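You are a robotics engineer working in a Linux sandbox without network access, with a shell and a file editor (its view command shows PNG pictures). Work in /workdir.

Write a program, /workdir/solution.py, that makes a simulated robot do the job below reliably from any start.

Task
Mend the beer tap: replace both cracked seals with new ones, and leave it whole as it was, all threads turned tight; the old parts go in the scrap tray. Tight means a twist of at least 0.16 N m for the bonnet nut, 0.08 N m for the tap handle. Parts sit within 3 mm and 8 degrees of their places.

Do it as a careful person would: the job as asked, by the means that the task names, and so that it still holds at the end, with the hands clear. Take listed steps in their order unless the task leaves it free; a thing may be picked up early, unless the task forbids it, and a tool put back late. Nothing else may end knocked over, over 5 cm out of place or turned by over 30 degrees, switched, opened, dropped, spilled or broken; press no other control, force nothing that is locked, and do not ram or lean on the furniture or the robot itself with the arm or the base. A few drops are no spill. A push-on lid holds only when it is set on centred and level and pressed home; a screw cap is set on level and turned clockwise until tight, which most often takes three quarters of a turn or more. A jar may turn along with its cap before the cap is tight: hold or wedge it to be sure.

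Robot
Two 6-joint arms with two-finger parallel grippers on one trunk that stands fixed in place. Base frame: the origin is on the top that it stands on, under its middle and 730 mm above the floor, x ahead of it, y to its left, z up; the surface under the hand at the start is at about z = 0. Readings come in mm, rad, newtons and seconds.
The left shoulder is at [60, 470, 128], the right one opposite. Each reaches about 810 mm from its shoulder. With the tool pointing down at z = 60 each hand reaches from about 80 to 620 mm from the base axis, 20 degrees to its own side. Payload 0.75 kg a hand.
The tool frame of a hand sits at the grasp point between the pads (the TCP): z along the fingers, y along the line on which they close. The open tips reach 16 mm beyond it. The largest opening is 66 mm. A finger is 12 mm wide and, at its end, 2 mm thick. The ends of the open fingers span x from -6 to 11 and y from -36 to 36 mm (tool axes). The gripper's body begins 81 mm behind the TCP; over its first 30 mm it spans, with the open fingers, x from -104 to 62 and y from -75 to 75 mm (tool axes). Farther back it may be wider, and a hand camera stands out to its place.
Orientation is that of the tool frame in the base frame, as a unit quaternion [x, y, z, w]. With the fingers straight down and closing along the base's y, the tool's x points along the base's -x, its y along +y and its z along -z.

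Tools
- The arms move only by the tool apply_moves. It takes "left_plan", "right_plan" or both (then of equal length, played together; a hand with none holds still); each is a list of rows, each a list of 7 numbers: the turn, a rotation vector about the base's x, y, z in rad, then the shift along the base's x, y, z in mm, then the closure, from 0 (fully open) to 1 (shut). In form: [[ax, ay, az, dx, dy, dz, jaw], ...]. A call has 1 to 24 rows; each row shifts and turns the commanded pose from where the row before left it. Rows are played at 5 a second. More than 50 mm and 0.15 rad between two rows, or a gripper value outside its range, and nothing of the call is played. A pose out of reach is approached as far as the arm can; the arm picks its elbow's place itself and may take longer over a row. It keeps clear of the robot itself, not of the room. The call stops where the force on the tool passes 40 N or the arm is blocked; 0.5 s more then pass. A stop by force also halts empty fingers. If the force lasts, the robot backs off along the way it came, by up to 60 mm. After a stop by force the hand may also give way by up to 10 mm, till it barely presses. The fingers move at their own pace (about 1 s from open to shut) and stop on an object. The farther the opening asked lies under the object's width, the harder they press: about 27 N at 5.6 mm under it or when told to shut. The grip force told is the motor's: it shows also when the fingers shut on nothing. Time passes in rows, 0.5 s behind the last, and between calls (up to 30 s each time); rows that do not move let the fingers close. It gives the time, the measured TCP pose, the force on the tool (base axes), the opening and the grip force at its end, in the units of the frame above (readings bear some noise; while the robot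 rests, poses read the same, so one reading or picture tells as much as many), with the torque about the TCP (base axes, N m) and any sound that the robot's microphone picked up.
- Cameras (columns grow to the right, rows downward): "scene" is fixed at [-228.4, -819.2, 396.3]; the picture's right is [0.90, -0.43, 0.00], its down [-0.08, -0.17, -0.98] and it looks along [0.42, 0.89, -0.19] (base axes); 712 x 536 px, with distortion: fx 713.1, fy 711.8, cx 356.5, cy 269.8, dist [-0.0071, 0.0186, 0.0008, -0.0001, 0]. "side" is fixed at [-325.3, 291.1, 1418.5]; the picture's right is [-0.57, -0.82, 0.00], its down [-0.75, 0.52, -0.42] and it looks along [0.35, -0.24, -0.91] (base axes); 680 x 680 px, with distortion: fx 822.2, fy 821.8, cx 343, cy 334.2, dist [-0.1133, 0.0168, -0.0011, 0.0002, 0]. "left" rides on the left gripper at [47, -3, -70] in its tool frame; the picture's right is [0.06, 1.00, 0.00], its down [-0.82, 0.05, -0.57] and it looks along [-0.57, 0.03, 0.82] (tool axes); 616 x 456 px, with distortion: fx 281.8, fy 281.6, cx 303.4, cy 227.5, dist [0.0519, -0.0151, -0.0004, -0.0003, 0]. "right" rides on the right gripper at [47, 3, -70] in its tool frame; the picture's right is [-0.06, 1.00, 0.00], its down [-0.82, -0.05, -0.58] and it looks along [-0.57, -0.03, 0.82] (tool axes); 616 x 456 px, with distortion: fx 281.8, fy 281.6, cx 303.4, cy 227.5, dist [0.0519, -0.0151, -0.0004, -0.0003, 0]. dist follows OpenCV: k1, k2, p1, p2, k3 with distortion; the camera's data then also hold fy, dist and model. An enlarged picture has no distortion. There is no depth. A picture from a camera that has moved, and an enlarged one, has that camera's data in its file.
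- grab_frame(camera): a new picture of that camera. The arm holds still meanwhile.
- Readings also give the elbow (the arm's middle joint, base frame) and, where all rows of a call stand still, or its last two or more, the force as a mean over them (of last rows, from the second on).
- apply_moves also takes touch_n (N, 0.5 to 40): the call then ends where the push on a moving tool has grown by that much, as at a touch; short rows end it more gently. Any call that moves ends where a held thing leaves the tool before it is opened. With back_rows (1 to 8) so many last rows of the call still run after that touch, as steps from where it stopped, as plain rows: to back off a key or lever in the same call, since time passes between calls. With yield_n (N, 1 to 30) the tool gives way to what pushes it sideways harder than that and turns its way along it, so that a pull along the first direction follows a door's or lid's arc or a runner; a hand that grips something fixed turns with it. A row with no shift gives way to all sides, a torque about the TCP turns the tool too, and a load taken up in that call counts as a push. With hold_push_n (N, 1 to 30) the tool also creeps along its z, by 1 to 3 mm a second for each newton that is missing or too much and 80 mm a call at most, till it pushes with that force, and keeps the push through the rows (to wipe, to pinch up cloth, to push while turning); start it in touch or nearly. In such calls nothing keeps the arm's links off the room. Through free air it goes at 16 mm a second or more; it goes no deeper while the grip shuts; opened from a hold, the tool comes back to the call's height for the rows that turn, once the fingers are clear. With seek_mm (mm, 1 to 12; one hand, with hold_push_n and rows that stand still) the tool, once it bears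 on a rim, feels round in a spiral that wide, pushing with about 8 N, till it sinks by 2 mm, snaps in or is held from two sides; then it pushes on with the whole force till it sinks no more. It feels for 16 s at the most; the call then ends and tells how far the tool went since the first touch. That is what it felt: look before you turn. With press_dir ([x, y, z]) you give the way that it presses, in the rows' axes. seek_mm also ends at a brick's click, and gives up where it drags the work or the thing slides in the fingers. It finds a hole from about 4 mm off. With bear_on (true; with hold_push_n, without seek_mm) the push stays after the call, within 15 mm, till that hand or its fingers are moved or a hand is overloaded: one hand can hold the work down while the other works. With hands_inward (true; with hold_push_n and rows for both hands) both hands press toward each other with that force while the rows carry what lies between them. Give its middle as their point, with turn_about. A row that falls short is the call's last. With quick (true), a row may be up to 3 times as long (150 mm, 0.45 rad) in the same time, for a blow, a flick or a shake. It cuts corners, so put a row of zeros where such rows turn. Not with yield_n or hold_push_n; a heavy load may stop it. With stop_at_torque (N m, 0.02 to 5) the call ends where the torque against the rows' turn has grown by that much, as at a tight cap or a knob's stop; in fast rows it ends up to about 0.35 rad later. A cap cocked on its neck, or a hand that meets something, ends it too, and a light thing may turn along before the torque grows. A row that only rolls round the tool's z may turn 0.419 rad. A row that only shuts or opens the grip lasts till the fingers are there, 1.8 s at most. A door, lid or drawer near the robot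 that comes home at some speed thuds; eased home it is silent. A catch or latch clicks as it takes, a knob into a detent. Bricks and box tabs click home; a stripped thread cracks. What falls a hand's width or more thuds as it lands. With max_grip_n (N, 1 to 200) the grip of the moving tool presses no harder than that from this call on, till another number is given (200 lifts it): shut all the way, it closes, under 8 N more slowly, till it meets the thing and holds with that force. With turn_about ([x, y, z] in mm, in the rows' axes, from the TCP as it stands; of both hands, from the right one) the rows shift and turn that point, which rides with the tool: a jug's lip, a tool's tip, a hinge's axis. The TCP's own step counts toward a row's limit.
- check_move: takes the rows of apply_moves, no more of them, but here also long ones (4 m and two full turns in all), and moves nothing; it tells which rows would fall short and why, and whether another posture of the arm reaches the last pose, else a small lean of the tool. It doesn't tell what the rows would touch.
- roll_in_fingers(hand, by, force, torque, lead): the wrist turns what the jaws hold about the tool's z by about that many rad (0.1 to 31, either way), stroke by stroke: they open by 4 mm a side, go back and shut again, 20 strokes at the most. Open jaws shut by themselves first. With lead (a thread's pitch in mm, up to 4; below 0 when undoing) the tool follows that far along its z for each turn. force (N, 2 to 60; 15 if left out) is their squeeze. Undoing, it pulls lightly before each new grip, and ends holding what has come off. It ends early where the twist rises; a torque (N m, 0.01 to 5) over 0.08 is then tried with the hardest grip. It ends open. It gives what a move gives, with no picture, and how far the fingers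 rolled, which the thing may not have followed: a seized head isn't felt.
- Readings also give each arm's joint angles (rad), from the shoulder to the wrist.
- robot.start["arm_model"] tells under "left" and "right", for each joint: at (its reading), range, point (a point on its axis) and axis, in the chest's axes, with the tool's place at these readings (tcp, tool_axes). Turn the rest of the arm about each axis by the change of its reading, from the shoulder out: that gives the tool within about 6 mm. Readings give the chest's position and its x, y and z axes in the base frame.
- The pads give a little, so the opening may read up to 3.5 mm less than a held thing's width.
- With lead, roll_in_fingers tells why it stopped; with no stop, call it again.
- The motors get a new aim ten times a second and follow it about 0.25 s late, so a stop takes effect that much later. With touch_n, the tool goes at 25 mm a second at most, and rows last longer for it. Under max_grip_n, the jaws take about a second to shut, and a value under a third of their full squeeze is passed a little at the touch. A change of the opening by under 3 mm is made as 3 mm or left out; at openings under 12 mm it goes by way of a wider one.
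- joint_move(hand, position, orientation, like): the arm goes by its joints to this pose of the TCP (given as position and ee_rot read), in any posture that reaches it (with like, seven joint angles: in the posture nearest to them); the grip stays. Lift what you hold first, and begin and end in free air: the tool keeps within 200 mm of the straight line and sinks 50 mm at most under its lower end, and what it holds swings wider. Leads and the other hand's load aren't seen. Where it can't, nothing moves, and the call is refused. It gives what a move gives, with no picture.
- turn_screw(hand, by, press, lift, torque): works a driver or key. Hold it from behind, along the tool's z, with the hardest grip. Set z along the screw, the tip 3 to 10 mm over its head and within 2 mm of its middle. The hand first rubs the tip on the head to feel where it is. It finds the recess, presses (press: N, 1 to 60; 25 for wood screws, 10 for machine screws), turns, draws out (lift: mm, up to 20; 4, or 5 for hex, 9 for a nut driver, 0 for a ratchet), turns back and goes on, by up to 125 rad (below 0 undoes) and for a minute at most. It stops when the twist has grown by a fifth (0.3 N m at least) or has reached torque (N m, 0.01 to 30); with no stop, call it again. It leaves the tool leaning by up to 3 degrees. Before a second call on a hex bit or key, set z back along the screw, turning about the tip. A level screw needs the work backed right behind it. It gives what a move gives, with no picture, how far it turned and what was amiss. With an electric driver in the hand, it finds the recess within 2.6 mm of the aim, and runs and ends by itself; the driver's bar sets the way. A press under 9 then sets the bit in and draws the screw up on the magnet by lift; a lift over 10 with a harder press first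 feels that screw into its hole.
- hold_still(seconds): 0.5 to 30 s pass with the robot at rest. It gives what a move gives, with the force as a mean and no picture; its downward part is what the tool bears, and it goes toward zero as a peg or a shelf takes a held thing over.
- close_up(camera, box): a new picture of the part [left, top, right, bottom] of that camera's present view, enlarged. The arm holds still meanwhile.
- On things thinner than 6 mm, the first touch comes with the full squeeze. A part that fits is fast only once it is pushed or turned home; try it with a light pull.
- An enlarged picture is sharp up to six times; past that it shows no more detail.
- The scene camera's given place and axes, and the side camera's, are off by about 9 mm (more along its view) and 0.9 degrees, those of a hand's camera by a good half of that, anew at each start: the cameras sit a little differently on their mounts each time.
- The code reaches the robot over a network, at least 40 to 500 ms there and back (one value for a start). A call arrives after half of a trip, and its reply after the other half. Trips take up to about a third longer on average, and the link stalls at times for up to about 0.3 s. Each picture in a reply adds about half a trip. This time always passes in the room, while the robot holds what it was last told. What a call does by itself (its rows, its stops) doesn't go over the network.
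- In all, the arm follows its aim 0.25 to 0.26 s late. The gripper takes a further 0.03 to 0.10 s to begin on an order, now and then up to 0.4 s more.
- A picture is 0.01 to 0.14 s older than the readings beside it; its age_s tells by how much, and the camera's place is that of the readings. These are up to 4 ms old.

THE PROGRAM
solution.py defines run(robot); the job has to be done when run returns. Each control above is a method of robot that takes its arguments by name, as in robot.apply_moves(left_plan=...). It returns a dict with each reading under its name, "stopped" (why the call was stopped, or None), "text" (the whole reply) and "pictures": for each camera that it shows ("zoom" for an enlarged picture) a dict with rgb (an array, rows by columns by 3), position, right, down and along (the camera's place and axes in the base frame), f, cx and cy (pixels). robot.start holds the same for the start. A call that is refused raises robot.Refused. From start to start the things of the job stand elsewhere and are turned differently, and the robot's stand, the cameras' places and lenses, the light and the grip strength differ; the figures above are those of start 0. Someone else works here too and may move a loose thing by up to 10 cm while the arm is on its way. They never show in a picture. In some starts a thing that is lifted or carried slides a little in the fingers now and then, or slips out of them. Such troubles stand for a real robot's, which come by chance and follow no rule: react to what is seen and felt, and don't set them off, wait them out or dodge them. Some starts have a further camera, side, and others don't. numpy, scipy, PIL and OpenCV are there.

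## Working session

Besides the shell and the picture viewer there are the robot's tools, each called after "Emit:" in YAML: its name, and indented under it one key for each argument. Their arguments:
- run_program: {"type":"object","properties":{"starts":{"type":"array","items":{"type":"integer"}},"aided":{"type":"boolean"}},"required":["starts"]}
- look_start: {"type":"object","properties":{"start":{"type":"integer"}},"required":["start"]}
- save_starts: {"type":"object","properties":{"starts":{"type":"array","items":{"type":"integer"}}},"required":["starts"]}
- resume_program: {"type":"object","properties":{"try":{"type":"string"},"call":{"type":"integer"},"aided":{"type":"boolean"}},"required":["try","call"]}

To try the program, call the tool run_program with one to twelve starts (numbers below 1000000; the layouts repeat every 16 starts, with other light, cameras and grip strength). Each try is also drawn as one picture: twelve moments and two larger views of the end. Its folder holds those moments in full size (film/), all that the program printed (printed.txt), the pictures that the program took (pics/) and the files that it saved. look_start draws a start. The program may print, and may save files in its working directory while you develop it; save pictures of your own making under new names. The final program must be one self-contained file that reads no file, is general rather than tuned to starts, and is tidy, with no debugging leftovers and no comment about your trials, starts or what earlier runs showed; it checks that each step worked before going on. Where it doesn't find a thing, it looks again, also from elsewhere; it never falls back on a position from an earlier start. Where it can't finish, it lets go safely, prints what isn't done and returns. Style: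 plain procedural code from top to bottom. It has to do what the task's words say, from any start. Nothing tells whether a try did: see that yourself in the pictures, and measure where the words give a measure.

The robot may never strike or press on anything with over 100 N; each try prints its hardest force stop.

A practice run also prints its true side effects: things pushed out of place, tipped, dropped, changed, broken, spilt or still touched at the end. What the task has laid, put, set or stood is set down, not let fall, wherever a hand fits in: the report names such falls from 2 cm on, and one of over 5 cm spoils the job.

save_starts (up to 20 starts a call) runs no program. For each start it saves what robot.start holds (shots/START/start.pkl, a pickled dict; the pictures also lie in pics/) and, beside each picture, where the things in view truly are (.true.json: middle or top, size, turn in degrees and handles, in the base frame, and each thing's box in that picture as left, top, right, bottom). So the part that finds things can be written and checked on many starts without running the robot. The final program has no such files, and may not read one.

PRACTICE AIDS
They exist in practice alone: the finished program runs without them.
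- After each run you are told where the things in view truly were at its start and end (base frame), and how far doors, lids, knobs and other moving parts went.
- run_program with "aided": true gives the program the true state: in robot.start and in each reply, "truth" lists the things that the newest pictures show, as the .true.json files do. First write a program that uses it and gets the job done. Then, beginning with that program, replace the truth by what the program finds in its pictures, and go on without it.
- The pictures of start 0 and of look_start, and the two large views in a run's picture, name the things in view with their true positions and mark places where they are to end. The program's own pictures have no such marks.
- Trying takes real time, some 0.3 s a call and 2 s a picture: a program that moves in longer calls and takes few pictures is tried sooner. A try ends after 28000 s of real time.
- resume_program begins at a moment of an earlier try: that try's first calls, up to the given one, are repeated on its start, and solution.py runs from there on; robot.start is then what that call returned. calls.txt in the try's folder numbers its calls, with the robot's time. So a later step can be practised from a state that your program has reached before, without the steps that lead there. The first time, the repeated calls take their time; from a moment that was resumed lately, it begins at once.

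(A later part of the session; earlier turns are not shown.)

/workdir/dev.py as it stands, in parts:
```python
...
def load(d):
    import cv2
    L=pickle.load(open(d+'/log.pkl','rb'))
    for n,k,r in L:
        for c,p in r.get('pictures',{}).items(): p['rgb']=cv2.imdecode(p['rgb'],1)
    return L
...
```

View /workdir/tmp/m.png

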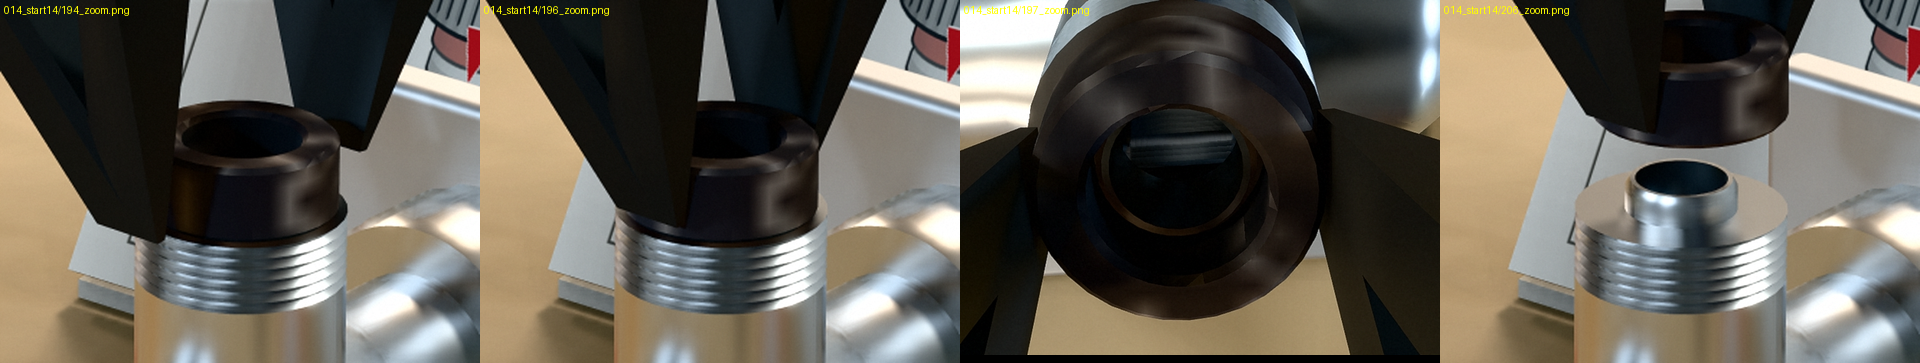

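```bash
cd /workdir
cat > vis.py <<'E'
import numpy as np, cv2
from scipy.spatial.transform import Rotation

# ---------------------------------------------------------------- geometry
X, Y, Z = np.eye(3)


def rot(v):
    return Rotation.from_rotvec(v).as_matrix()


def rotvec(R):
    return Rotation.from_matrix(R).as_rotvec()


def frame(p=(0, 0, 0), R=np.eye(3)):
    T = np.eye(4)
    T[:3, :3], T[:3, 3] = R, p
    return T


def inv(T):
    return frame(-T[:3, :3].T @ T[:3, 3], T[:3, :3].T)


def carry(T, points):
    return np.asarray(points, float) @ T[:3, :3].T + T[:3, 3]


def unit(v):
    v = np.asarray(v, float)
    return v / (np.linalg.norm(v, axis=-1, keepdims=True) + 1e-12)


def pixels(pic, points):
    """Picture coordinates of points given in the camera's frame."""
    points = np.asarray(points, float)
    return pic["f"] * points[..., :2] / np.maximum(points[..., 2:], 1.0) + [pic["cx"], pic["cy"]]


def camera_pose(pic):
    u, _, vt = np.linalg.svd(np.column_stack([pic["right"], pic["down"], pic["along"]]))
    return frame(pic["position"], u @ vt)


# ---------------------------------------------------------------- edges
ANY, GREY, DARK, RED = range(4)


def line(a, b, out, kind, n):
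    """Edge samples as rows: point, tangent, direction away from the thing, kind."""
    a, b = np.array(a, float), np.array(b, float)
    t = (np.arange(n)[:, None] + 0.5) / n
    return np.hstack([a + t * (b - a), np.tile([*unit(b - a), *out, kind], (n, 1))])


def circle(centre, radius, kind, n, sign=1):
    a = (np.arange(n) + 0.5) * 2 * np.pi / n
    radial = np.column_stack([np.cos(a), np.sin(a), 0 * a])
    return np.column_stack([centre + radius * radial, np.cross(Z, radial), sign * radial, np.full(n, kind)])


def lathe_edges(profile, eye):
    """Rims and outlines of a turned part. Profile rows: radius, height, kind of rim, kind of outline."""
    rows = []
    for i, (r, z, rim, outline) in enumerate(profile):
        if rim is not None:
            rows.append(circle(z * Z, r, rim, int(12 + 2.5 * r), 1 if i == 0 or r >= profile[i - 1][0] or z > profile[i - 1][1] else -1))
        if outline is not None:
            r2, z2 = profile[i + 1][:2]
            slope = (r2 - r) / (z2 - z)
            spread = np.arccos(np.clip((r + slope * (eye[2] - z)) / np.hypot(eye[0], eye[1]), -1, 1))
            for a in np.arctan2(eye[1], eye[0]) + np.array([-spread, spread]):
                radial = np.array([np.cos(a), np.sin(a), 0])
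                rows.append(line(r * radial + z * Z, r2 * radial + z2 * Z, radial, outline, int(2 + abs(z2 - z) / 3)))
    return np.vstack(rows)


def in_lathe(profile, points):
    """Which points lie inside a turned part whose profile is a closed polygon."""
    r, z = np.hypot(points[..., 0], points[..., 1]), points[..., 2]
    inside = np.zeros(r.shape, bool)
    for a, b in zip(profile, profile[1:] + profile[:1]):
        if a[1] != b[1]:
            inside ^= ((a[1] > z) != (b[1] > z)) & (r < a[0] + (z - a[1]) * (b[0] - a[0]) / (b[1] - a[1]))
    return inside


def sight_lines(points, eye):
    steps = np.concatenate([np.arange(1.0, 20), np.arange(20, 200, 3.0)])
    return points[:, None] + steps[:, None] * unit(eye - points)[:, None]


def channels(pic):
    """Brightness, warmth and redness of a picture."""
    if "channels" not in pic:
        r, g, b = cv2.split(cv2.GaussianBlur(pic["rgb"].astype(np.float32), (0, 0), 0.8))
        pic["channels"] = cv2.merge([(r + g + b) / 280, 2 * (r - b) / (r + b + 30), 2 * (r - g) / (r + g + 30)])
    return pic["channels"]


def response(gradient, kind):
    """How much a change of the channels, going outward, looks like an edge of each kind."""
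    size = np.linalg.norm(gradient, axis=-1)
    return np.choose(kind.astype(int), [size, gradient[..., 1], gradient[..., 0], -gradient[..., 2]])


def place_edges(pic, T, edges):
    """Pixels and outward normals of edge samples, for a thing at T in the camera's frame."""
    uv = pixels(pic, carry(T, edges[:, :3]))
    along = unit(pixels(pic, carry(T, edges[:, :3] + 0.2 * edges[:, 3:6])) - uv)
    normal = along[:, ::-1] * [1, -1]
    outward = pixels(pic, carry(T, edges[:, :3] + 0.2 * edges[:, 6:9])) - uv
    return uv, normal * np.where(np.sum(normal * outward, 1) < 0, -1, 1)[:, None]


def in_view(pic, uv, margin=4):
    h, w = pic["rgb"].shape[:2]
    ok = (uv[..., 0] > margin) & (uv[..., 0] < w - margin) & (uv[..., 1] > margin) & (uv[..., 1] < h - margin)
    if "hidden" in pic:
        ok &= pic["hidden"][np.clip(uv[..., 1], 0, h - 1).astype(int), np.clip(uv[..., 0], 0, w - 1).astype(int)] == 0
    return ok


def search_edges(pic, uv, normal, kind, reach):
    """Offset along its normal to the likeliest edge near each sample, and that edge's strength."""
    s = np.arange(-np.ceil(2 * reach) - 2, np.ceil(2 * reach) + 3)
    profile = 0
    for side in (-1.5, 0, 1.5):
        at = (uv + side * normal[:, ::-1] * [1, -1])[:, None] + s[:, None] * normal[:, None]
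        profile = profile + cv2.remap(channels(pic), at.astype(np.float32), None, cv2.INTER_LINEAR, borderMode=cv2.BORDER_REPLICATE) / 3
    e = response(profile[:, 2:] - profile[:, :-2], kind[:, None])
    left, mid, right = e[:, :-2], e[:, 1:-1], e[:, 2:]
    s = s[2:-2]
    merit = np.where((mid > left) & (mid >= right), np.sqrt(np.clip(mid, 0, 0.5)), 0) * np.exp(-0.5 * (s / reach) ** 2)
    rows, best = np.arange(len(uv)), merit.argmax(1)
    left, mid, right = left[rows, best], mid[rows, best], right[rows, best]
    offset = s[best] + np.clip(0.5 * (left - right) / np.minimum(left - 2 * mid + right, -1e-6), -0.5, 0.5)
    return offset, np.where(merit.max(1) > 0, mid, 0)


def fit_edges(pic, T, model, spread, pivot=(0, 0, 0), reaches=(8, 5, 3, 2, 1.5), start=None):
    """Refine T, the pose of a thing in the camera's frame, till the model's edges lie on the picture's.

    spread is how far T may be off: turns about pivot (rad), then shifts (mm), in the thing's axes.
    Returns the pose, the share of the edges that were found, and their number.
    """
    pivot, weight = np.asarray(pivot, float), 1 / np.asarray(spread, float)
    prior, T = T, T if start is None else start
    for reach in reaches:
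        edges = model(inv(T)[:3, 3])
        uv, normal = place_edges(pic, T, edges)
        seen = in_view(pic, uv) & (carry(T, edges[:, :3])[:, 2] > 20)
        if seen.sum() < 12:
            return prior, 0.0, 0
        edges, uv, normal = edges[seen], uv[seen], normal[seen]
        offset, strength = search_edges(pic, uv, normal, edges[:, 9], reach)
        target = uv + offset[:, None] * normal
        trust = np.clip((strength - 0.03) / 0.12, 0, 1)
        for _ in range(4):
            cam = carry(T, edges[:, :3])
            error = np.sum((target - pixels(pic, cam)) * normal, 1)
            pull = pic["f"] / cam[:, 2:] * np.column_stack([normal, -np.sum(normal * cam[:, :2], 1) / cam[:, 2]]) @ T[:3, :3]
            J = np.hstack([np.cross(edges[:, :3] - pivot, pull), pull])
            w = trust / (1 + (error / (0.4 * reach + 0.2)) ** 2) ** 2 / (0.5 * reach + 1.5) ** 2
            D = inv(prior) @ T
            off = np.r_[rotvec(D[:3, :3]), carry(D, pivot) - pivot]
            step = np.linalg.solve(J.T @ (w[:, None] * J) + np.diag(weight ** 2), J.T @ (w * error) - weight ** 2 * off)
            T = T @ frame(pivot + step[3:] - rot(step[:3]) @ pivot, rot(step[:3]))
    found = (np.abs(error) < 1.5) & (strength > 0.06)
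    pic["debug"] = (edges, uv, normal, offset, strength, found, seen)
    return T, found.mean(), int(found.sum())
E
cat > models0.py <<'E'
from vis import *
N=None
P=dict(px0=-36,px1=84,py=60,pz=8,sx0=-24,sx1=72,sy=48,sz=10,sr=4,bx0=56,bx1=64,by=30,bz=86,
  nr=19,nc=118.5,nt=14,nh=5.7, hf=10.25,hfz=152,hr0=10.2,hr=14.5,hz=203, so=12.5,sc=11.8,si=8.3,
  fr=11.5,fz=103,ft=9.8,cr=7.2,cz=112,st=2.9,stz=146.7,kr=13.5,kb=6.2,kz=92)
def nut(p): return [(p['nr'],0,ANY,ANY),(p['nr'],p['nc']-83,ANY,N),(p['nt'],40,ANY,N),(p['nh'],40,ANY,N),(p['nh'],0,N,N)]
def handle(p): return [(0,0,N,N),(p['hf'],0,N,ANY),(p['hf'],p['hfz']-140,N,N),(p['hr0'],p['hfz']-139.99,N,DARK),(p['hr'],p['hz']-140,N,N),(14.3,66,N,N),(13.2,68.3,N,N),(11,69.7,N,N),(0,70,N,N)]
def seal(p,k): return [(p['so'],0.6,k,k),(p['so'],9.4,k,N),(p['sc'],10,N,N),(p['si']+.5,10,N,N),(p['si'],9.4,k,N),(p['si'],0.6,k,N)]
def lever(p): return [(0,-27,N,N),(3,-27,N,N),(3,0,N,N),(9,0,N,N),(p['fr'],3,N,N),(p['fr'],p['fz']-98+2,ANY,N),(p['ft'],10,ANY,N),(p['cr'],10,N,N),(p['cr'],p['cz']-98,N,N),(4,20,N,ANY),(4,p['stz']-98,ANY,N),(p['st'],50,ANY,N),(0,50,N,N)]
def neck(p): return [(0,55,N,N),(p['kr'],55,N,N),(p['kr'],72,N,ANY),(p['kr'],88,ANY,N),(7.2,88,N,N),(7.2,p['kz'],N,N),(p['kb'],p['kz'],ANY,N),(p['kb'],80,N,N),(0,80,N,N)]
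def up(pr,dz): return [(r,z+dz,a,b) for r,z,a,b in pr]
def base_edges(p):
    x0,x1,y,z=p['px0'],p['px1'],p['py'],p['pz']
    E=[line((x0,-y,z),(x1,-y,z),-Y,GREY,30),line((x0,y,z),(x1,y,z),Y,GREY,30),line((x0,-y,z),(x0,y,z),-X,GREY,30),line((x1,-y,z),(x1,y,z),X,GREY,30)]
    for x in (p['sx0'],p['sx1']):
        for s in (-1,1): E.append(circle(np.array([x,s*p['sy'],p['sz']]),p['sr'],ANY,12))
    x0,x1,y,z=p['bx0'],p['bx1'],p['by'],p['bz']
    E+=[line((x1,-y+2,z),(x1,y-2,z),X,ANY,24),line((x0,-y+2,z),(x0,y-2,z),-X,ANY,24)]
    for s in (-1,1): E.append(line((x0+1,s*y,z),(x1-1,s*y,z),s*Y,ANY,4))
    return np.vstack(E)
def in_base(p,Q):
    x,y,z=np.moveaxis(Q,-1,0)
    return ((x>p['bx0']+.5)&(x<p['bx1']-.5)&(abs(y)<p['by'])&(z<p['bz']-.5))|((x>-42)&(x<60)&(np.hypot(y,z-56)<np.where(x>36,22,17)))|((x>-62)&(x<-40)&(abs(y)<9)&(z<66)&(z>15))
def stack(p,stage):
    S=[neck(p)]
    if stage in('handle','nut'): S=[up(nut(p),83),[(0,120,N,N)]+up(lever(p),98)[-4:],[(0,55,N,N),(13.5,55,N,N),(13.5,90,N,N),(0,90,N,N)]]
    if stage=='handle': S.append(up(handle(p),140))
    if stage in('lower','lever','upper'): S.append(up(seal(p,ANY),88))
    if stage in('lever','upper'): S.append(up(lever(p),98))
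    if stage=='upper': S.append(up(seal(p,ANY),108))
    return S
def tap_all(p,stage,eye):
    return np.vstack([base_edges(p)]+[lathe_edges(s,eye) for s in stack(p,stage) if any(r[2] is not N or r[3] is not N for r in s)])
def tap_visible(p,stage,eye,E):
    Q=sight_lines(E[:,:3]+0.3*E[:,6:9],eye); hid=in_base(p,Q)
    for s in stack(p,stage): hid|=in_lathe(s,Q)
    return ~hid.any(1)
def tap_model(p,stage):
    def f(eye):
        E=tap_all(p,stage,eye); return E[tap_visible(p,stage,eye,E)]
    return f
def draw(pic,scale=1):
    im=cv2.resize(pic['rgb'],None,fx=scale,fy=scale,interpolation=cv2.INTER_CUBIC)
    edges,uv,n,off,st,found,seen=pic['debug']
    for p,f in zip(uv,found): cv2.circle(im,tuple(((p+.5)*scale*16-8).astype(int)),int(14*scale**.5),(0,255,0) if f else (255,0,255),-1,cv2.LINE_AA,4)
    return im
def sheet(ims,out,cols=3):
    h,w=ims[0].shape[:2]; ims=[cv2.resize(i,(w,h)) for i in ims]+[np.zeros((h,w,3),np.uint8)]*(-len(ims)%cols)
    cv2.imwrite(out,np.vstack([np.hstack(ims[i:i+cols]) for i in range(0,len(ims),cols)])[...,::-1])
E
cat > t_fing.py <<'E'
from models0 import *
import dev,sys
from scipy.optimize import least_squares
F=dict(xa=5,xb=-5,a1=.25,b1=.35,a2=-.4,b2=0.0,th=2)
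def finger_edges(f,g):
    E=[]
    for s in(-1,1):
        A=np.array([f['xa'],s*g/2,16]);B=np.array([f['xb'],s*g/2,16]);O=A+s*f['th']*Y
        E+=[line(A-.8*X,B+.8*X,Z,DARK,12),line(O+1.5*np.array([f['a1'],s*f['b1'],-1]),O+30*np.array([f['a1'],s*f['b1'],-1]),X,DARK,30),
            line(B+1.5*np.array([f['a2'],s*f['b2'],-1]),B+35*np.array([f['a2'],s*f['b2'],-1]),-s*Y,DARK,30)]
    return np.vstack(E)
if __name__=='__main__':
    L=dev.load('runs/005_start14')
    Zs=[r['pictures']['zoom'] for n,k,r in L if n=='close_up']
    r=L[2][2]; Tt=frame(r['right_position'],Rotation.from_quat(r['right_ee_rot']).as_matrix())
    M=inv(Tt)@camera_pose(Zs[0]); M[:3,3]=[39.9,2.6,-70.5]
    pts={ # manual picks: (image, gap): upper edge far point, lower edge far point for each finger
     (1,66):[(-1,'u',(0,147)),(-1,'l',(0,435)),(1,'u',(616,118)),(1,'l',(616,355))],
     (3,33):[(-1,'u',(0,208)),(-1,'l',(145,455)),(1,'u',(616,153)),(1,'l',(490,455))]}
    def res(x):
        f=dict(F,a1=x[0],b1=x[1],a2=x[2],b2=x[3]); out=[]
        for (i,g),ps in pts.items():
            E=finger_edges(f,g)
            for s,k,uv in ps:
                e=E[(0 if s<0 else 72)+(12 if k=='u' else 42):][:30]
                a,b=pixels(Zs[i],carry(inv(M),e[[0,-1],:3])); d=unit(b-a); v=np.array(uv)-a
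                out.append(d[0]*v[1]-d[1]*v[0])
        return out
    s=least_squares(res,[.25,.35,-.4,0]); print(s.x,s.fun)
    f=dict(F,**dict(zip(['a1','b1','a2','b2'],s.x)))
    ims=[]
    for i,g in((0,66),(1,66),(2,33),(3,33)):
        T,q,n=fit_edges(Zs[i],inv(M),lambda eye:finger_edges(f,g),[.01]*3+[5]*3,pivot=M[:3,3])
        print(inv(T)[:3,3],np.degrees(rotvec(inv(T)[:3,:3]@M[:3,:3].T)),q,n); ims.append(draw(Zs[i]))
    sheet(ims,'tmp/m.png',2)
E
python3 t_fing.py
```

```text
[-0.08  1.03 -0.1   0.01] [ 7.34  0.54  2.9   3.1  -8.08  5.06 -6.68  3.05]
[ 39.84   3.57 -70.9 ] [-0.07 -0.02  0.06] 0.3333333333333333 48
[ 40.06   3.16 -71.96] [-0.03 -0.03 -0.05] 0.25742574257425743 26
[ 39.52   3.16 -70.96] [-0.44  0.06  0.17] 0.75 108
[ 39.61   3.04 -71.03] [-0.48  0.14  0.16] 0.7741935483870968 96
```

View /workdir/tmp/m.png

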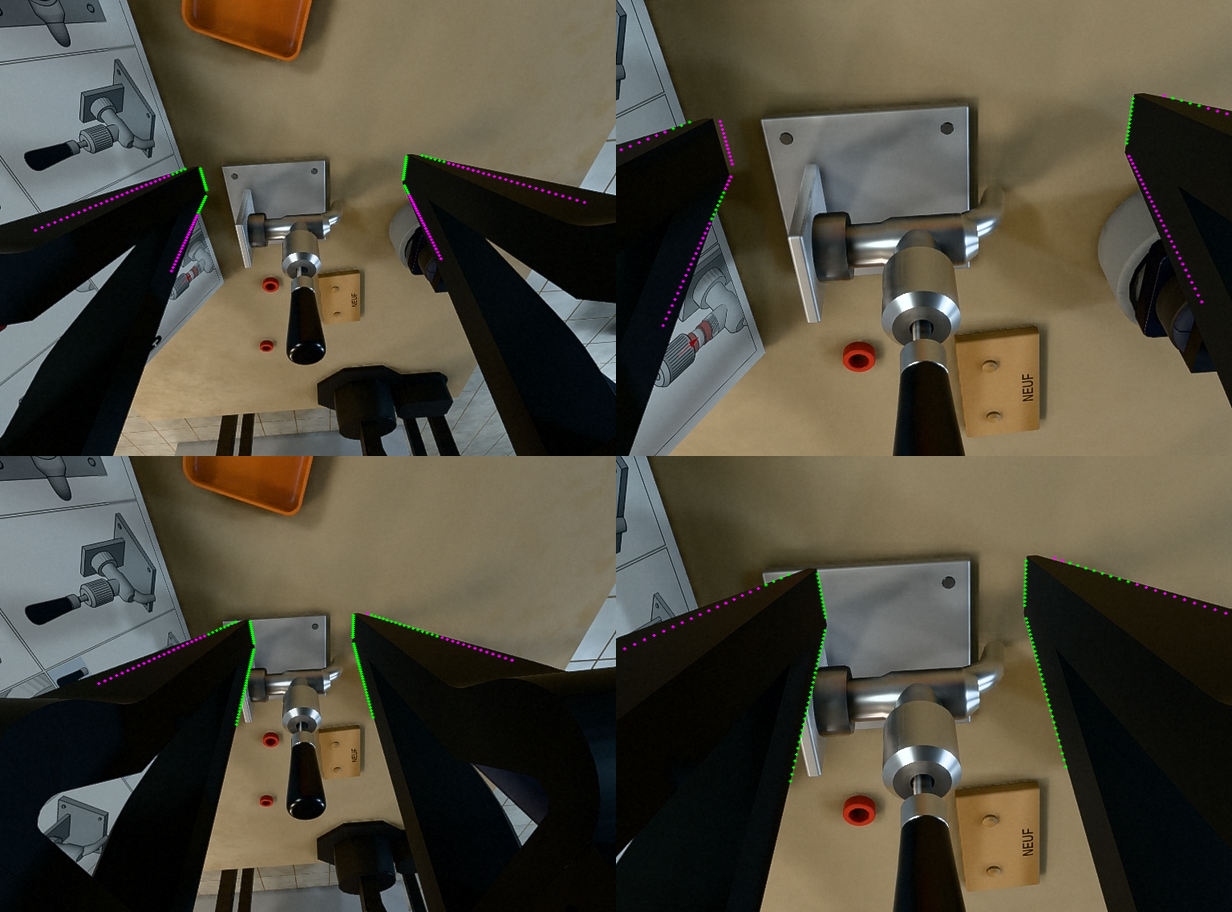

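```bash
cd /workdir; ls; wc -l *.py; ls runs
```

```text
__pycache__
ba0.py
dev.py
dq.py
he0.py
models0.py
mont.py
pics
runs
shots
solution.py
start0
t_fing.py
tmp
vis.py
   39 ba0.py
  101 dev.py
   10 dq.py
   18 he0.py
   49 models0.py
   14 mont.py
   28 solution.py
   35 t_fing.py
  172 vis.py
  466 total
002_start1
003_start14
004_start14
005_start14
006_start14
007_start14
008_start14
009_start14
010_start14
011_start14
012_start14
013_start14
014_start14
```

```bash
cd /workdir; cat dev.py; cat vis.py
```

```text
"""Development helpers (not part of the final program)."""
import numpy as np, pickle, time
from scipy.spatial.transform import Rotation as Ro
np.set_printoptions(precision=2,suppress=True,linewidth=160)
def rot(v): return Ro.from_rotvec(v).as_matrix()
def vec(R): return Ro.from_matrix(R).as_rotvec()
def down(yaw): return rot([0,0,yaw])@np.diag([-1.,1,-1])
class Rec:
    """wraps robot, logs all calls into log.pkl"""
    def __init__(s,robot):
        s.robot=robot; s.start=robot.start; s.Refused=robot.Refused; s.log=[('start',{},robot.start)]
    def __getattr__(s,name):
        f=getattr(s.robot,name)
        def g(**k):
            r=f(**k); s.log.append((name,k,r)); return r
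        return g
    def save(s):
        import cv2
        out=[]
        for n,k,r in s.log:
            r=dict(r); r['pictures']={c:{**p,'rgb':cv2.imencode('.png',p['rgb'])[1]} for c,p in r.get('pictures',{}).items()}
            out.append((n,k,r))
        pickle.dump(out,open('log.pkl','wb'))
def load(d):
    import cv2
    L=pickle.load(open(d+'/log.pkl','rb'))
    for n,k,r in L:
        for c,p in r.get('pictures',{}).items(): p['rgb']=cv2.imdecode(p['rgb'],1)
    return L
class Bot:
    def __init__(s,robot):
        s.robot=robot; s.r=robot.start; s.jaw={'left':0.,'right':0.}; s.v=True
    def pose(s,h): return np.array(s.r[h+'_position']),Ro.from_quat(s.r[h+'_ee_rot']).as_matrix()
    def show(s,h,tag=''):
        r=s.r
        if s.v: print(tag,r['t'],r[h+'_position'],np.degrees(vec(s.pose(h)[1]@down(0).T)),'F',r[h+'_wrist_force'],r[h+'_moment'],'gap',r[h+'_finger_gap'],r[h+'_finger_force'],r['stopped'],r.get('sound',''))
    def rows(s,h,rows,**k):
        s.r=s.robot.apply_moves(**{h+'_plan':[[float(x) for x in q] for q in rows]},**k); return s.r
    def step(s,h,dp,w=(0,0,0),jaw=None,speed=35,rest=0,**k):
        if jaw is not None: s.jaw[h]=jaw
        n=max(1,int(np.ceil(max(np.linalg.norm(dp)/speed,np.linalg.norm(w)/0.14))))
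        rows=[[*(np.array(w)/n),*(np.array(dp)/n),s.jaw[h]]]*n+[[0]*6+[s.jaw[h]]]*rest
        for i in range(0,len(rows),24):
            r=s.rows(h,rows[i:i+24],**k)
            if r['stopped']: break
        s.show(h,'step'); return r
    def go(s,h,p,R,jaw=None,**k):
        q,Q=s.pose(h); return s.step(h,np.array(p)-q,vec(R@Q.T),jaw,**k)
    def zoom(s,cam,box): return s.robot.close_up(camera=cam,box=[int(round(b)) for b in box])['pictures']['zoom']
    def grab(s,cam): return s.robot.grab_frame(camera=cam)['pictures'][cam]
def proj(c,p):
    d=np.array(p,float)-c['position']; z=d@c['along']
    return np.stack([c['cx']+c['f']*(d@c['right'])/z, c['cy']+c['f']*(d@c['down'])/z],-1)
def truth(robot,names=('tap handle','tap lever','bonnet nut','cracked seal')):
    for n,k,r in robot.log[::-1]:
        if 'truth' in r:
            print('   ',[(t['name'],t['centre'],t['yaw'],t['tilt']) for t in r['truth'] if any(x in t['name'] for x in names) and 'centre' in t]); return
def txt(r): print('   TXT',[l for l in r['text'].split('\n') if not l.startswith(('t:','left_','chest','right_','right joints','left joints'))])
# ---- kinematics (j: waist, shoulder, elbow, roll, pitch, roll) all with right-arm sign convention
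L1=np.hypot(300,60); A1=np.arctan2(60,300); L2=300.; L3=199.7
def ik(h,p,R):
    w=np.array(p)-L3*R[:,2]-[60,470 if h=='left' else -470,128]
    q1=np.arctan2(w[1],w[0]); r=np.hypot(w[0],w[1]); d=np.hypot(r,w[2])
    e=np.arccos(np.clip((d*d-L1*L1-L2*L2)/(2*L1*L2),-1,1))
    q2=np.arctan2(r,w[2])-np.arctan2(L2*np.sin(e),L1+L2*np.cos(e))
    F=rot([0,0,q1])@rot([0,q2+e,0]); M=F.T@R
    q5=np.arccos(M[2,2]); q4=np.arctan2(M[1,2],M[0,2]); q6=np.arctan2(M[2,1],-M[2,0])
    return np.array([q1,q2,e,q4,q5,q6])
def fk(h,q):
    F=rot([0,0,q[0]])@rot([0,q[1],0]); G=F@rot([0,q[2],0]); R=G@rot([0,0,q[3]])@rot([0,q[4],0])@rot([0,0,q[5]])
    return np.array([60,470 if h=='left' else -470,128])+L1*F[:,2]+L2*G[:,2]+L3*R[:,2],R
class Bot2(Bot):
    """tracks the commanded pose"""
    def __init__(s,robot,cmd=None):
        super().__init__(robot); s.cmd={h:s.pose(h) for h in ('left','right')}
        if cmd: s.cmd.update(cmd)
    def rows(s,h,rows,**k):
        for i in range(0,len(rows),24):
            r=super().rows(h,rows[i:i+24],**k); p,R=s.cmd[h]
            for q in rows[i:i+24]: p=p+q[3:6]; R=rot(q[:3])@R
            s.cmd[h]=s.pose(h) if r['stopped'] else (p,R)
            if r['stopped']: break
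        return r
    def to(s,h,p,R,jaw=None,**k):
        q,Q=s.cmd[h]; return s.step(h,np.array(p)-q,vec(R@Q.T),jaw,**k)
    def roll(s,h,a,jaw,dz=0):
        ax=-s.cmd[h][1][:,2]; n=int(np.ceil(abs(a)/0.4))
        return [[*(ax*a/n),0,0,dz/n,jaw]]*n
    def dump(s): pickle.dump((s.cmd,s.jaw),open('cmd.pkl','wb'))
    def restore(s,d): s.cmd,s.jaw=pickle.load(open(f'/workdir/runs/{d}/cmd.pkl','rb'))
def stay(jaw,n=1): return [[0]*6+[jaw]]*n
def cmd_at(B,d,prev,ncalls):
    """commanded pose after the first ncalls of run d (resumed from run prev)"""
    B.restore(prev)
    for n,k,r in load('/workdir/runs/'+d)[1:1+ncalls]:
        if n!='apply_moves': continue
        for h in ('left','right'):
            if h+'_plan' in k:
                p,R=B.cmd[h]
                for q in k[h+'_plan']: p=p+q[3:6]; R=rot(q[:3])@R; B.jaw[h]=q[6]
                B.cmd[h]=(np.array(r[h+'_position']),Ro.from_quat(r[h+'_ee_rot']).as_matrix()) if r['stopped'] else (p,R)
import numpy as np, cv2
from scipy.spatial.transform import Rotation

# ---------------------------------------------------------------- geometry
X, Y, Z = np.eye(3)


def rot(v):
    return Rotation.from_rotvec(v).as_matrix()


def rotvec(R):
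    return Rotation.from_matrix(R).as_rotvec()


def frame(p=(0, 0, 0), R=np.eye(3)):
    T = np.eye(4)
    T[:3, :3], T[:3, 3] = R, p
    return T


def inv(T):
    return frame(-T[:3, :3].T @ T[:3, 3], T[:3, :3].T)


def carry(T, points):
    return np.asarray(points, float) @ T[:3, :3].T + T[:3, 3]


def unit(v):
    v = np.asarray(v, float)
    return v / (np.linalg.norm(v, axis=-1, keepdims=True) + 1e-12)


def pixels(pic, points):
    """Picture coordinates of points given in the camera's frame."""
    points = np.asarray(points, float)
    return pic["f"] * points[..., :2] / np.maximum(points[..., 2:], 1.0) + [pic["cx"], pic["cy"]]


def camera_pose(pic):
    u, _, vt = np.linalg.svd(np.column_stack([pic["right"], pic["down"], pic["along"]]))
    return frame(pic["position"], u @ vt)


# ---------------------------------------------------------------- edges
ANY, GREY, DARK, RED = range(4)


def line(a, b, out, kind, n):
    """Edge samples as rows: point, tangent, direction away from the thing, kind."""
    a, b = np.array(a, float), np.array(b, float)
    t = (np.arange(n)[:, None] + 0.5) / n
    return np.hstack([a + t * (b - a), np.tile([*unit(b - a), *out, kind], (n, 1))])


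def circle(centre, radius, kind, n, sign=1):
    a = (np.arange(n) + 0.5) * 2 * np.pi / n
    radial = np.column_stack([np.cos(a), np.sin(a), 0 * a])
    return np.column_stack([centre + radius * radial, np.cross(Z, radial), sign * radial, np.full(n, kind)])


def lathe_edges(profile, eye):
    """Rims and outlines of a turned part. Profile rows: radius, height, kind of rim, kind of outline."""
    rows = []
    for i, (r, z, rim, outline) in enumerate(profile):
        if rim is not None:
            rows.append(circle(z * Z, r, rim, int(12 + 2.5 * r), 1 if i == 0 or r >= profile[i - 1][0] or z > profile[i - 1][1] else -1))
        if outline is not None:
            r2, z2 = profile[i + 1][:2]
            slope = (r2 - r) / (z2 - z)
            spread = np.arccos(np.clip((r + slope * (eye[2] - z)) / np.hypot(eye[0], eye[1]), -1, 1))
            for a in np.arctan2(eye[1], eye[0]) + np.array([-spread, spread]):
                radial = np.array([np.cos(a), np.sin(a), 0])
                rows.append(line(r * radial + z * Z, r2 * radial + z2 * Z, radial, outline, int(2 + abs(z2 - z) / 3)))
    return np.vstack(rows)


def in_lathe(profile, points):
    """Which points lie inside a turned part whose profile is a closed polygon."""
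    r, z = np.hypot(points[..., 0], points[..., 1]), points[..., 2]
    inside = np.zeros(r.shape, bool)
    for a, b in zip(profile, profile[1:] + profile[:1]):
        if a[1] != b[1]:
            inside ^= ((a[1] > z) != (b[1] > z)) & (r < a[0] + (z - a[1]) * (b[0] - a[0]) / (b[1] - a[1]))
    return inside


def sight_lines(points, eye):
    steps = np.concatenate([np.arange(1.0, 20), np.arange(20, 200, 3.0)])
    return points[:, None] + steps[:, None] * unit(eye - points)[:, None]


def channels(pic):
    """Brightness, warmth and redness of a picture."""
    if "channels" not in pic:
        r, g, b = cv2.split(cv2.GaussianBlur(pic["rgb"].astype(np.float32), (0, 0), 0.8))
        pic["channels"] = cv2.merge([(r + g + b) / 280, 2 * (r - b) / (r + b + 30), 2 * (r - g) / (r + g + 30)])
    return pic["channels"]


def response(gradient, kind):
    """How much a change of the channels, going outward, looks like an edge of each kind."""
    size = np.linalg.norm(gradient, axis=-1)
    return np.choose(kind.astype(int), [size, gradient[..., 1], gradient[..., 0], -gradient[..., 2]])


def place_edges(pic, T, edges):
    """Pixels and outward normals of edge samples, for a thing at T in the camera's frame."""
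    uv = pixels(pic, carry(T, edges[:, :3]))
    along = unit(pixels(pic, carry(T, edges[:, :3] + 0.2 * edges[:, 3:6])) - uv)
    normal = along[:, ::-1] * [1, -1]
    outward = pixels(pic, carry(T, edges[:, :3] + 0.2 * edges[:, 6:9])) - uv
    return uv, normal * np.where(np.sum(normal * outward, 1) < 0, -1, 1)[:, None]


def in_view(pic, uv, margin=4):
    h, w = pic["rgb"].shape[:2]
    ok = (uv[..., 0] > margin) & (uv[..., 0] < w - margin) & (uv[..., 1] > margin) & (uv[..., 1] < h - margin)
    if "hidden" in pic:
        ok &= pic["hidden"][np.clip(uv[..., 1], 0, h - 1).astype(int), np.clip(uv[..., 0], 0, w - 1).astype(int)] == 0
    return ok


def search_edges(pic, uv, normal, kind, reach):
    """Offset along its normal to the likeliest edge near each sample, and that edge's strength."""
    s = np.arange(-np.ceil(2 * reach) - 2, np.ceil(2 * reach) + 3)
    profile = 0
    for side in (-1.5, 0, 1.5):
        at = (uv + side * normal[:, ::-1] * [1, -1])[:, None] + s[:, None] * normal[:, None]
        profile = profile + cv2.remap(channels(pic), at.astype(np.float32), None, cv2.INTER_LINEAR, borderMode=cv2.BORDER_REPLICATE) / 3
    e = response(profile[:, 2:] - profile[:, :-2], kind[:, None])
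    left, mid, right = e[:, :-2], e[:, 1:-1], e[:, 2:]
    s = s[2:-2]
    merit = np.where((mid > left) & (mid >= right), np.sqrt(np.clip(mid, 0, 0.5)), 0) * np.exp(-0.5 * (s / reach) ** 2)
    rows, best = np.arange(len(uv)), merit.argmax(1)
    left, mid, right = left[rows, best], mid[rows, best], right[rows, best]
    offset = s[best] + np.clip(0.5 * (left - right) / np.minimum(left - 2 * mid + right, -1e-6), -0.5, 0.5)
    return offset, np.where(merit.max(1) > 0, mid, 0)


def fit_edges(pic, T, model, spread, pivot=(0, 0, 0), reaches=(8, 5, 3, 2, 1.5), start=None):
    """Refine T, the pose of a thing in the camera's frame, till the model's edges lie on the picture's.

    spread is how far T may be off: turns about pivot (rad), then shifts (mm), in the thing's axes.
    Returns the pose, the share of the edges that were found, and their number.
    """
    pivot, weight = np.asarray(pivot, float), 1 / np.asarray(spread, float)
    prior, T = T, T if start is None else start
    for reach in reaches:
        edges = model(inv(T)[:3, 3])
        uv, normal = place_edges(pic, T, edges)
        seen = in_view(pic, uv) & (carry(T, edges[:, :3])[:, 2] > 20)
        if seen.sum() < 12:
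            return prior, 0.0, 0
        edges, uv, normal = edges[seen], uv[seen], normal[seen]
        offset, strength = search_edges(pic, uv, normal, edges[:, 9], reach)
        target = uv + offset[:, None] * normal
        trust = np.clip((strength - 0.03) / 0.12, 0, 1)
        for _ in range(4):
            cam = carry(T, edges[:, :3])
            error = np.sum((target - pixels(pic, cam)) * normal, 1)
            pull = pic["f"] / cam[:, 2:] * np.column_stack([normal, -np.sum(normal * cam[:, :2], 1) / cam[:, 2]]) @ T[:3, :3]
            J = np.hstack([np.cross(edges[:, :3] - pivot, pull), pull])
            w = trust / (1 + (error / (0.4 * reach + 0.2)) ** 2) ** 2 / (0.5 * reach + 1.5) ** 2
            D = inv(prior) @ T
            off = np.r_[rotvec(D[:3, :3]), carry(D, pivot) - pivot]
            step = np.linalg.solve(J.T @ (w[:, None] * J) + np.diag(weight ** 2), J.T @ (w * error) - weight ** 2 * off)
            T = T @ frame(pivot + step[3:] - rot(step[:3]) @ pivot, rot(step[:3]))
    found = (np.abs(error) < 1.5) & (strength > 0.06)
    pic["debug"] = (edges, uv, normal, offset, strength, found, seen)
    return T, found.mean(), int(found.sum())
```

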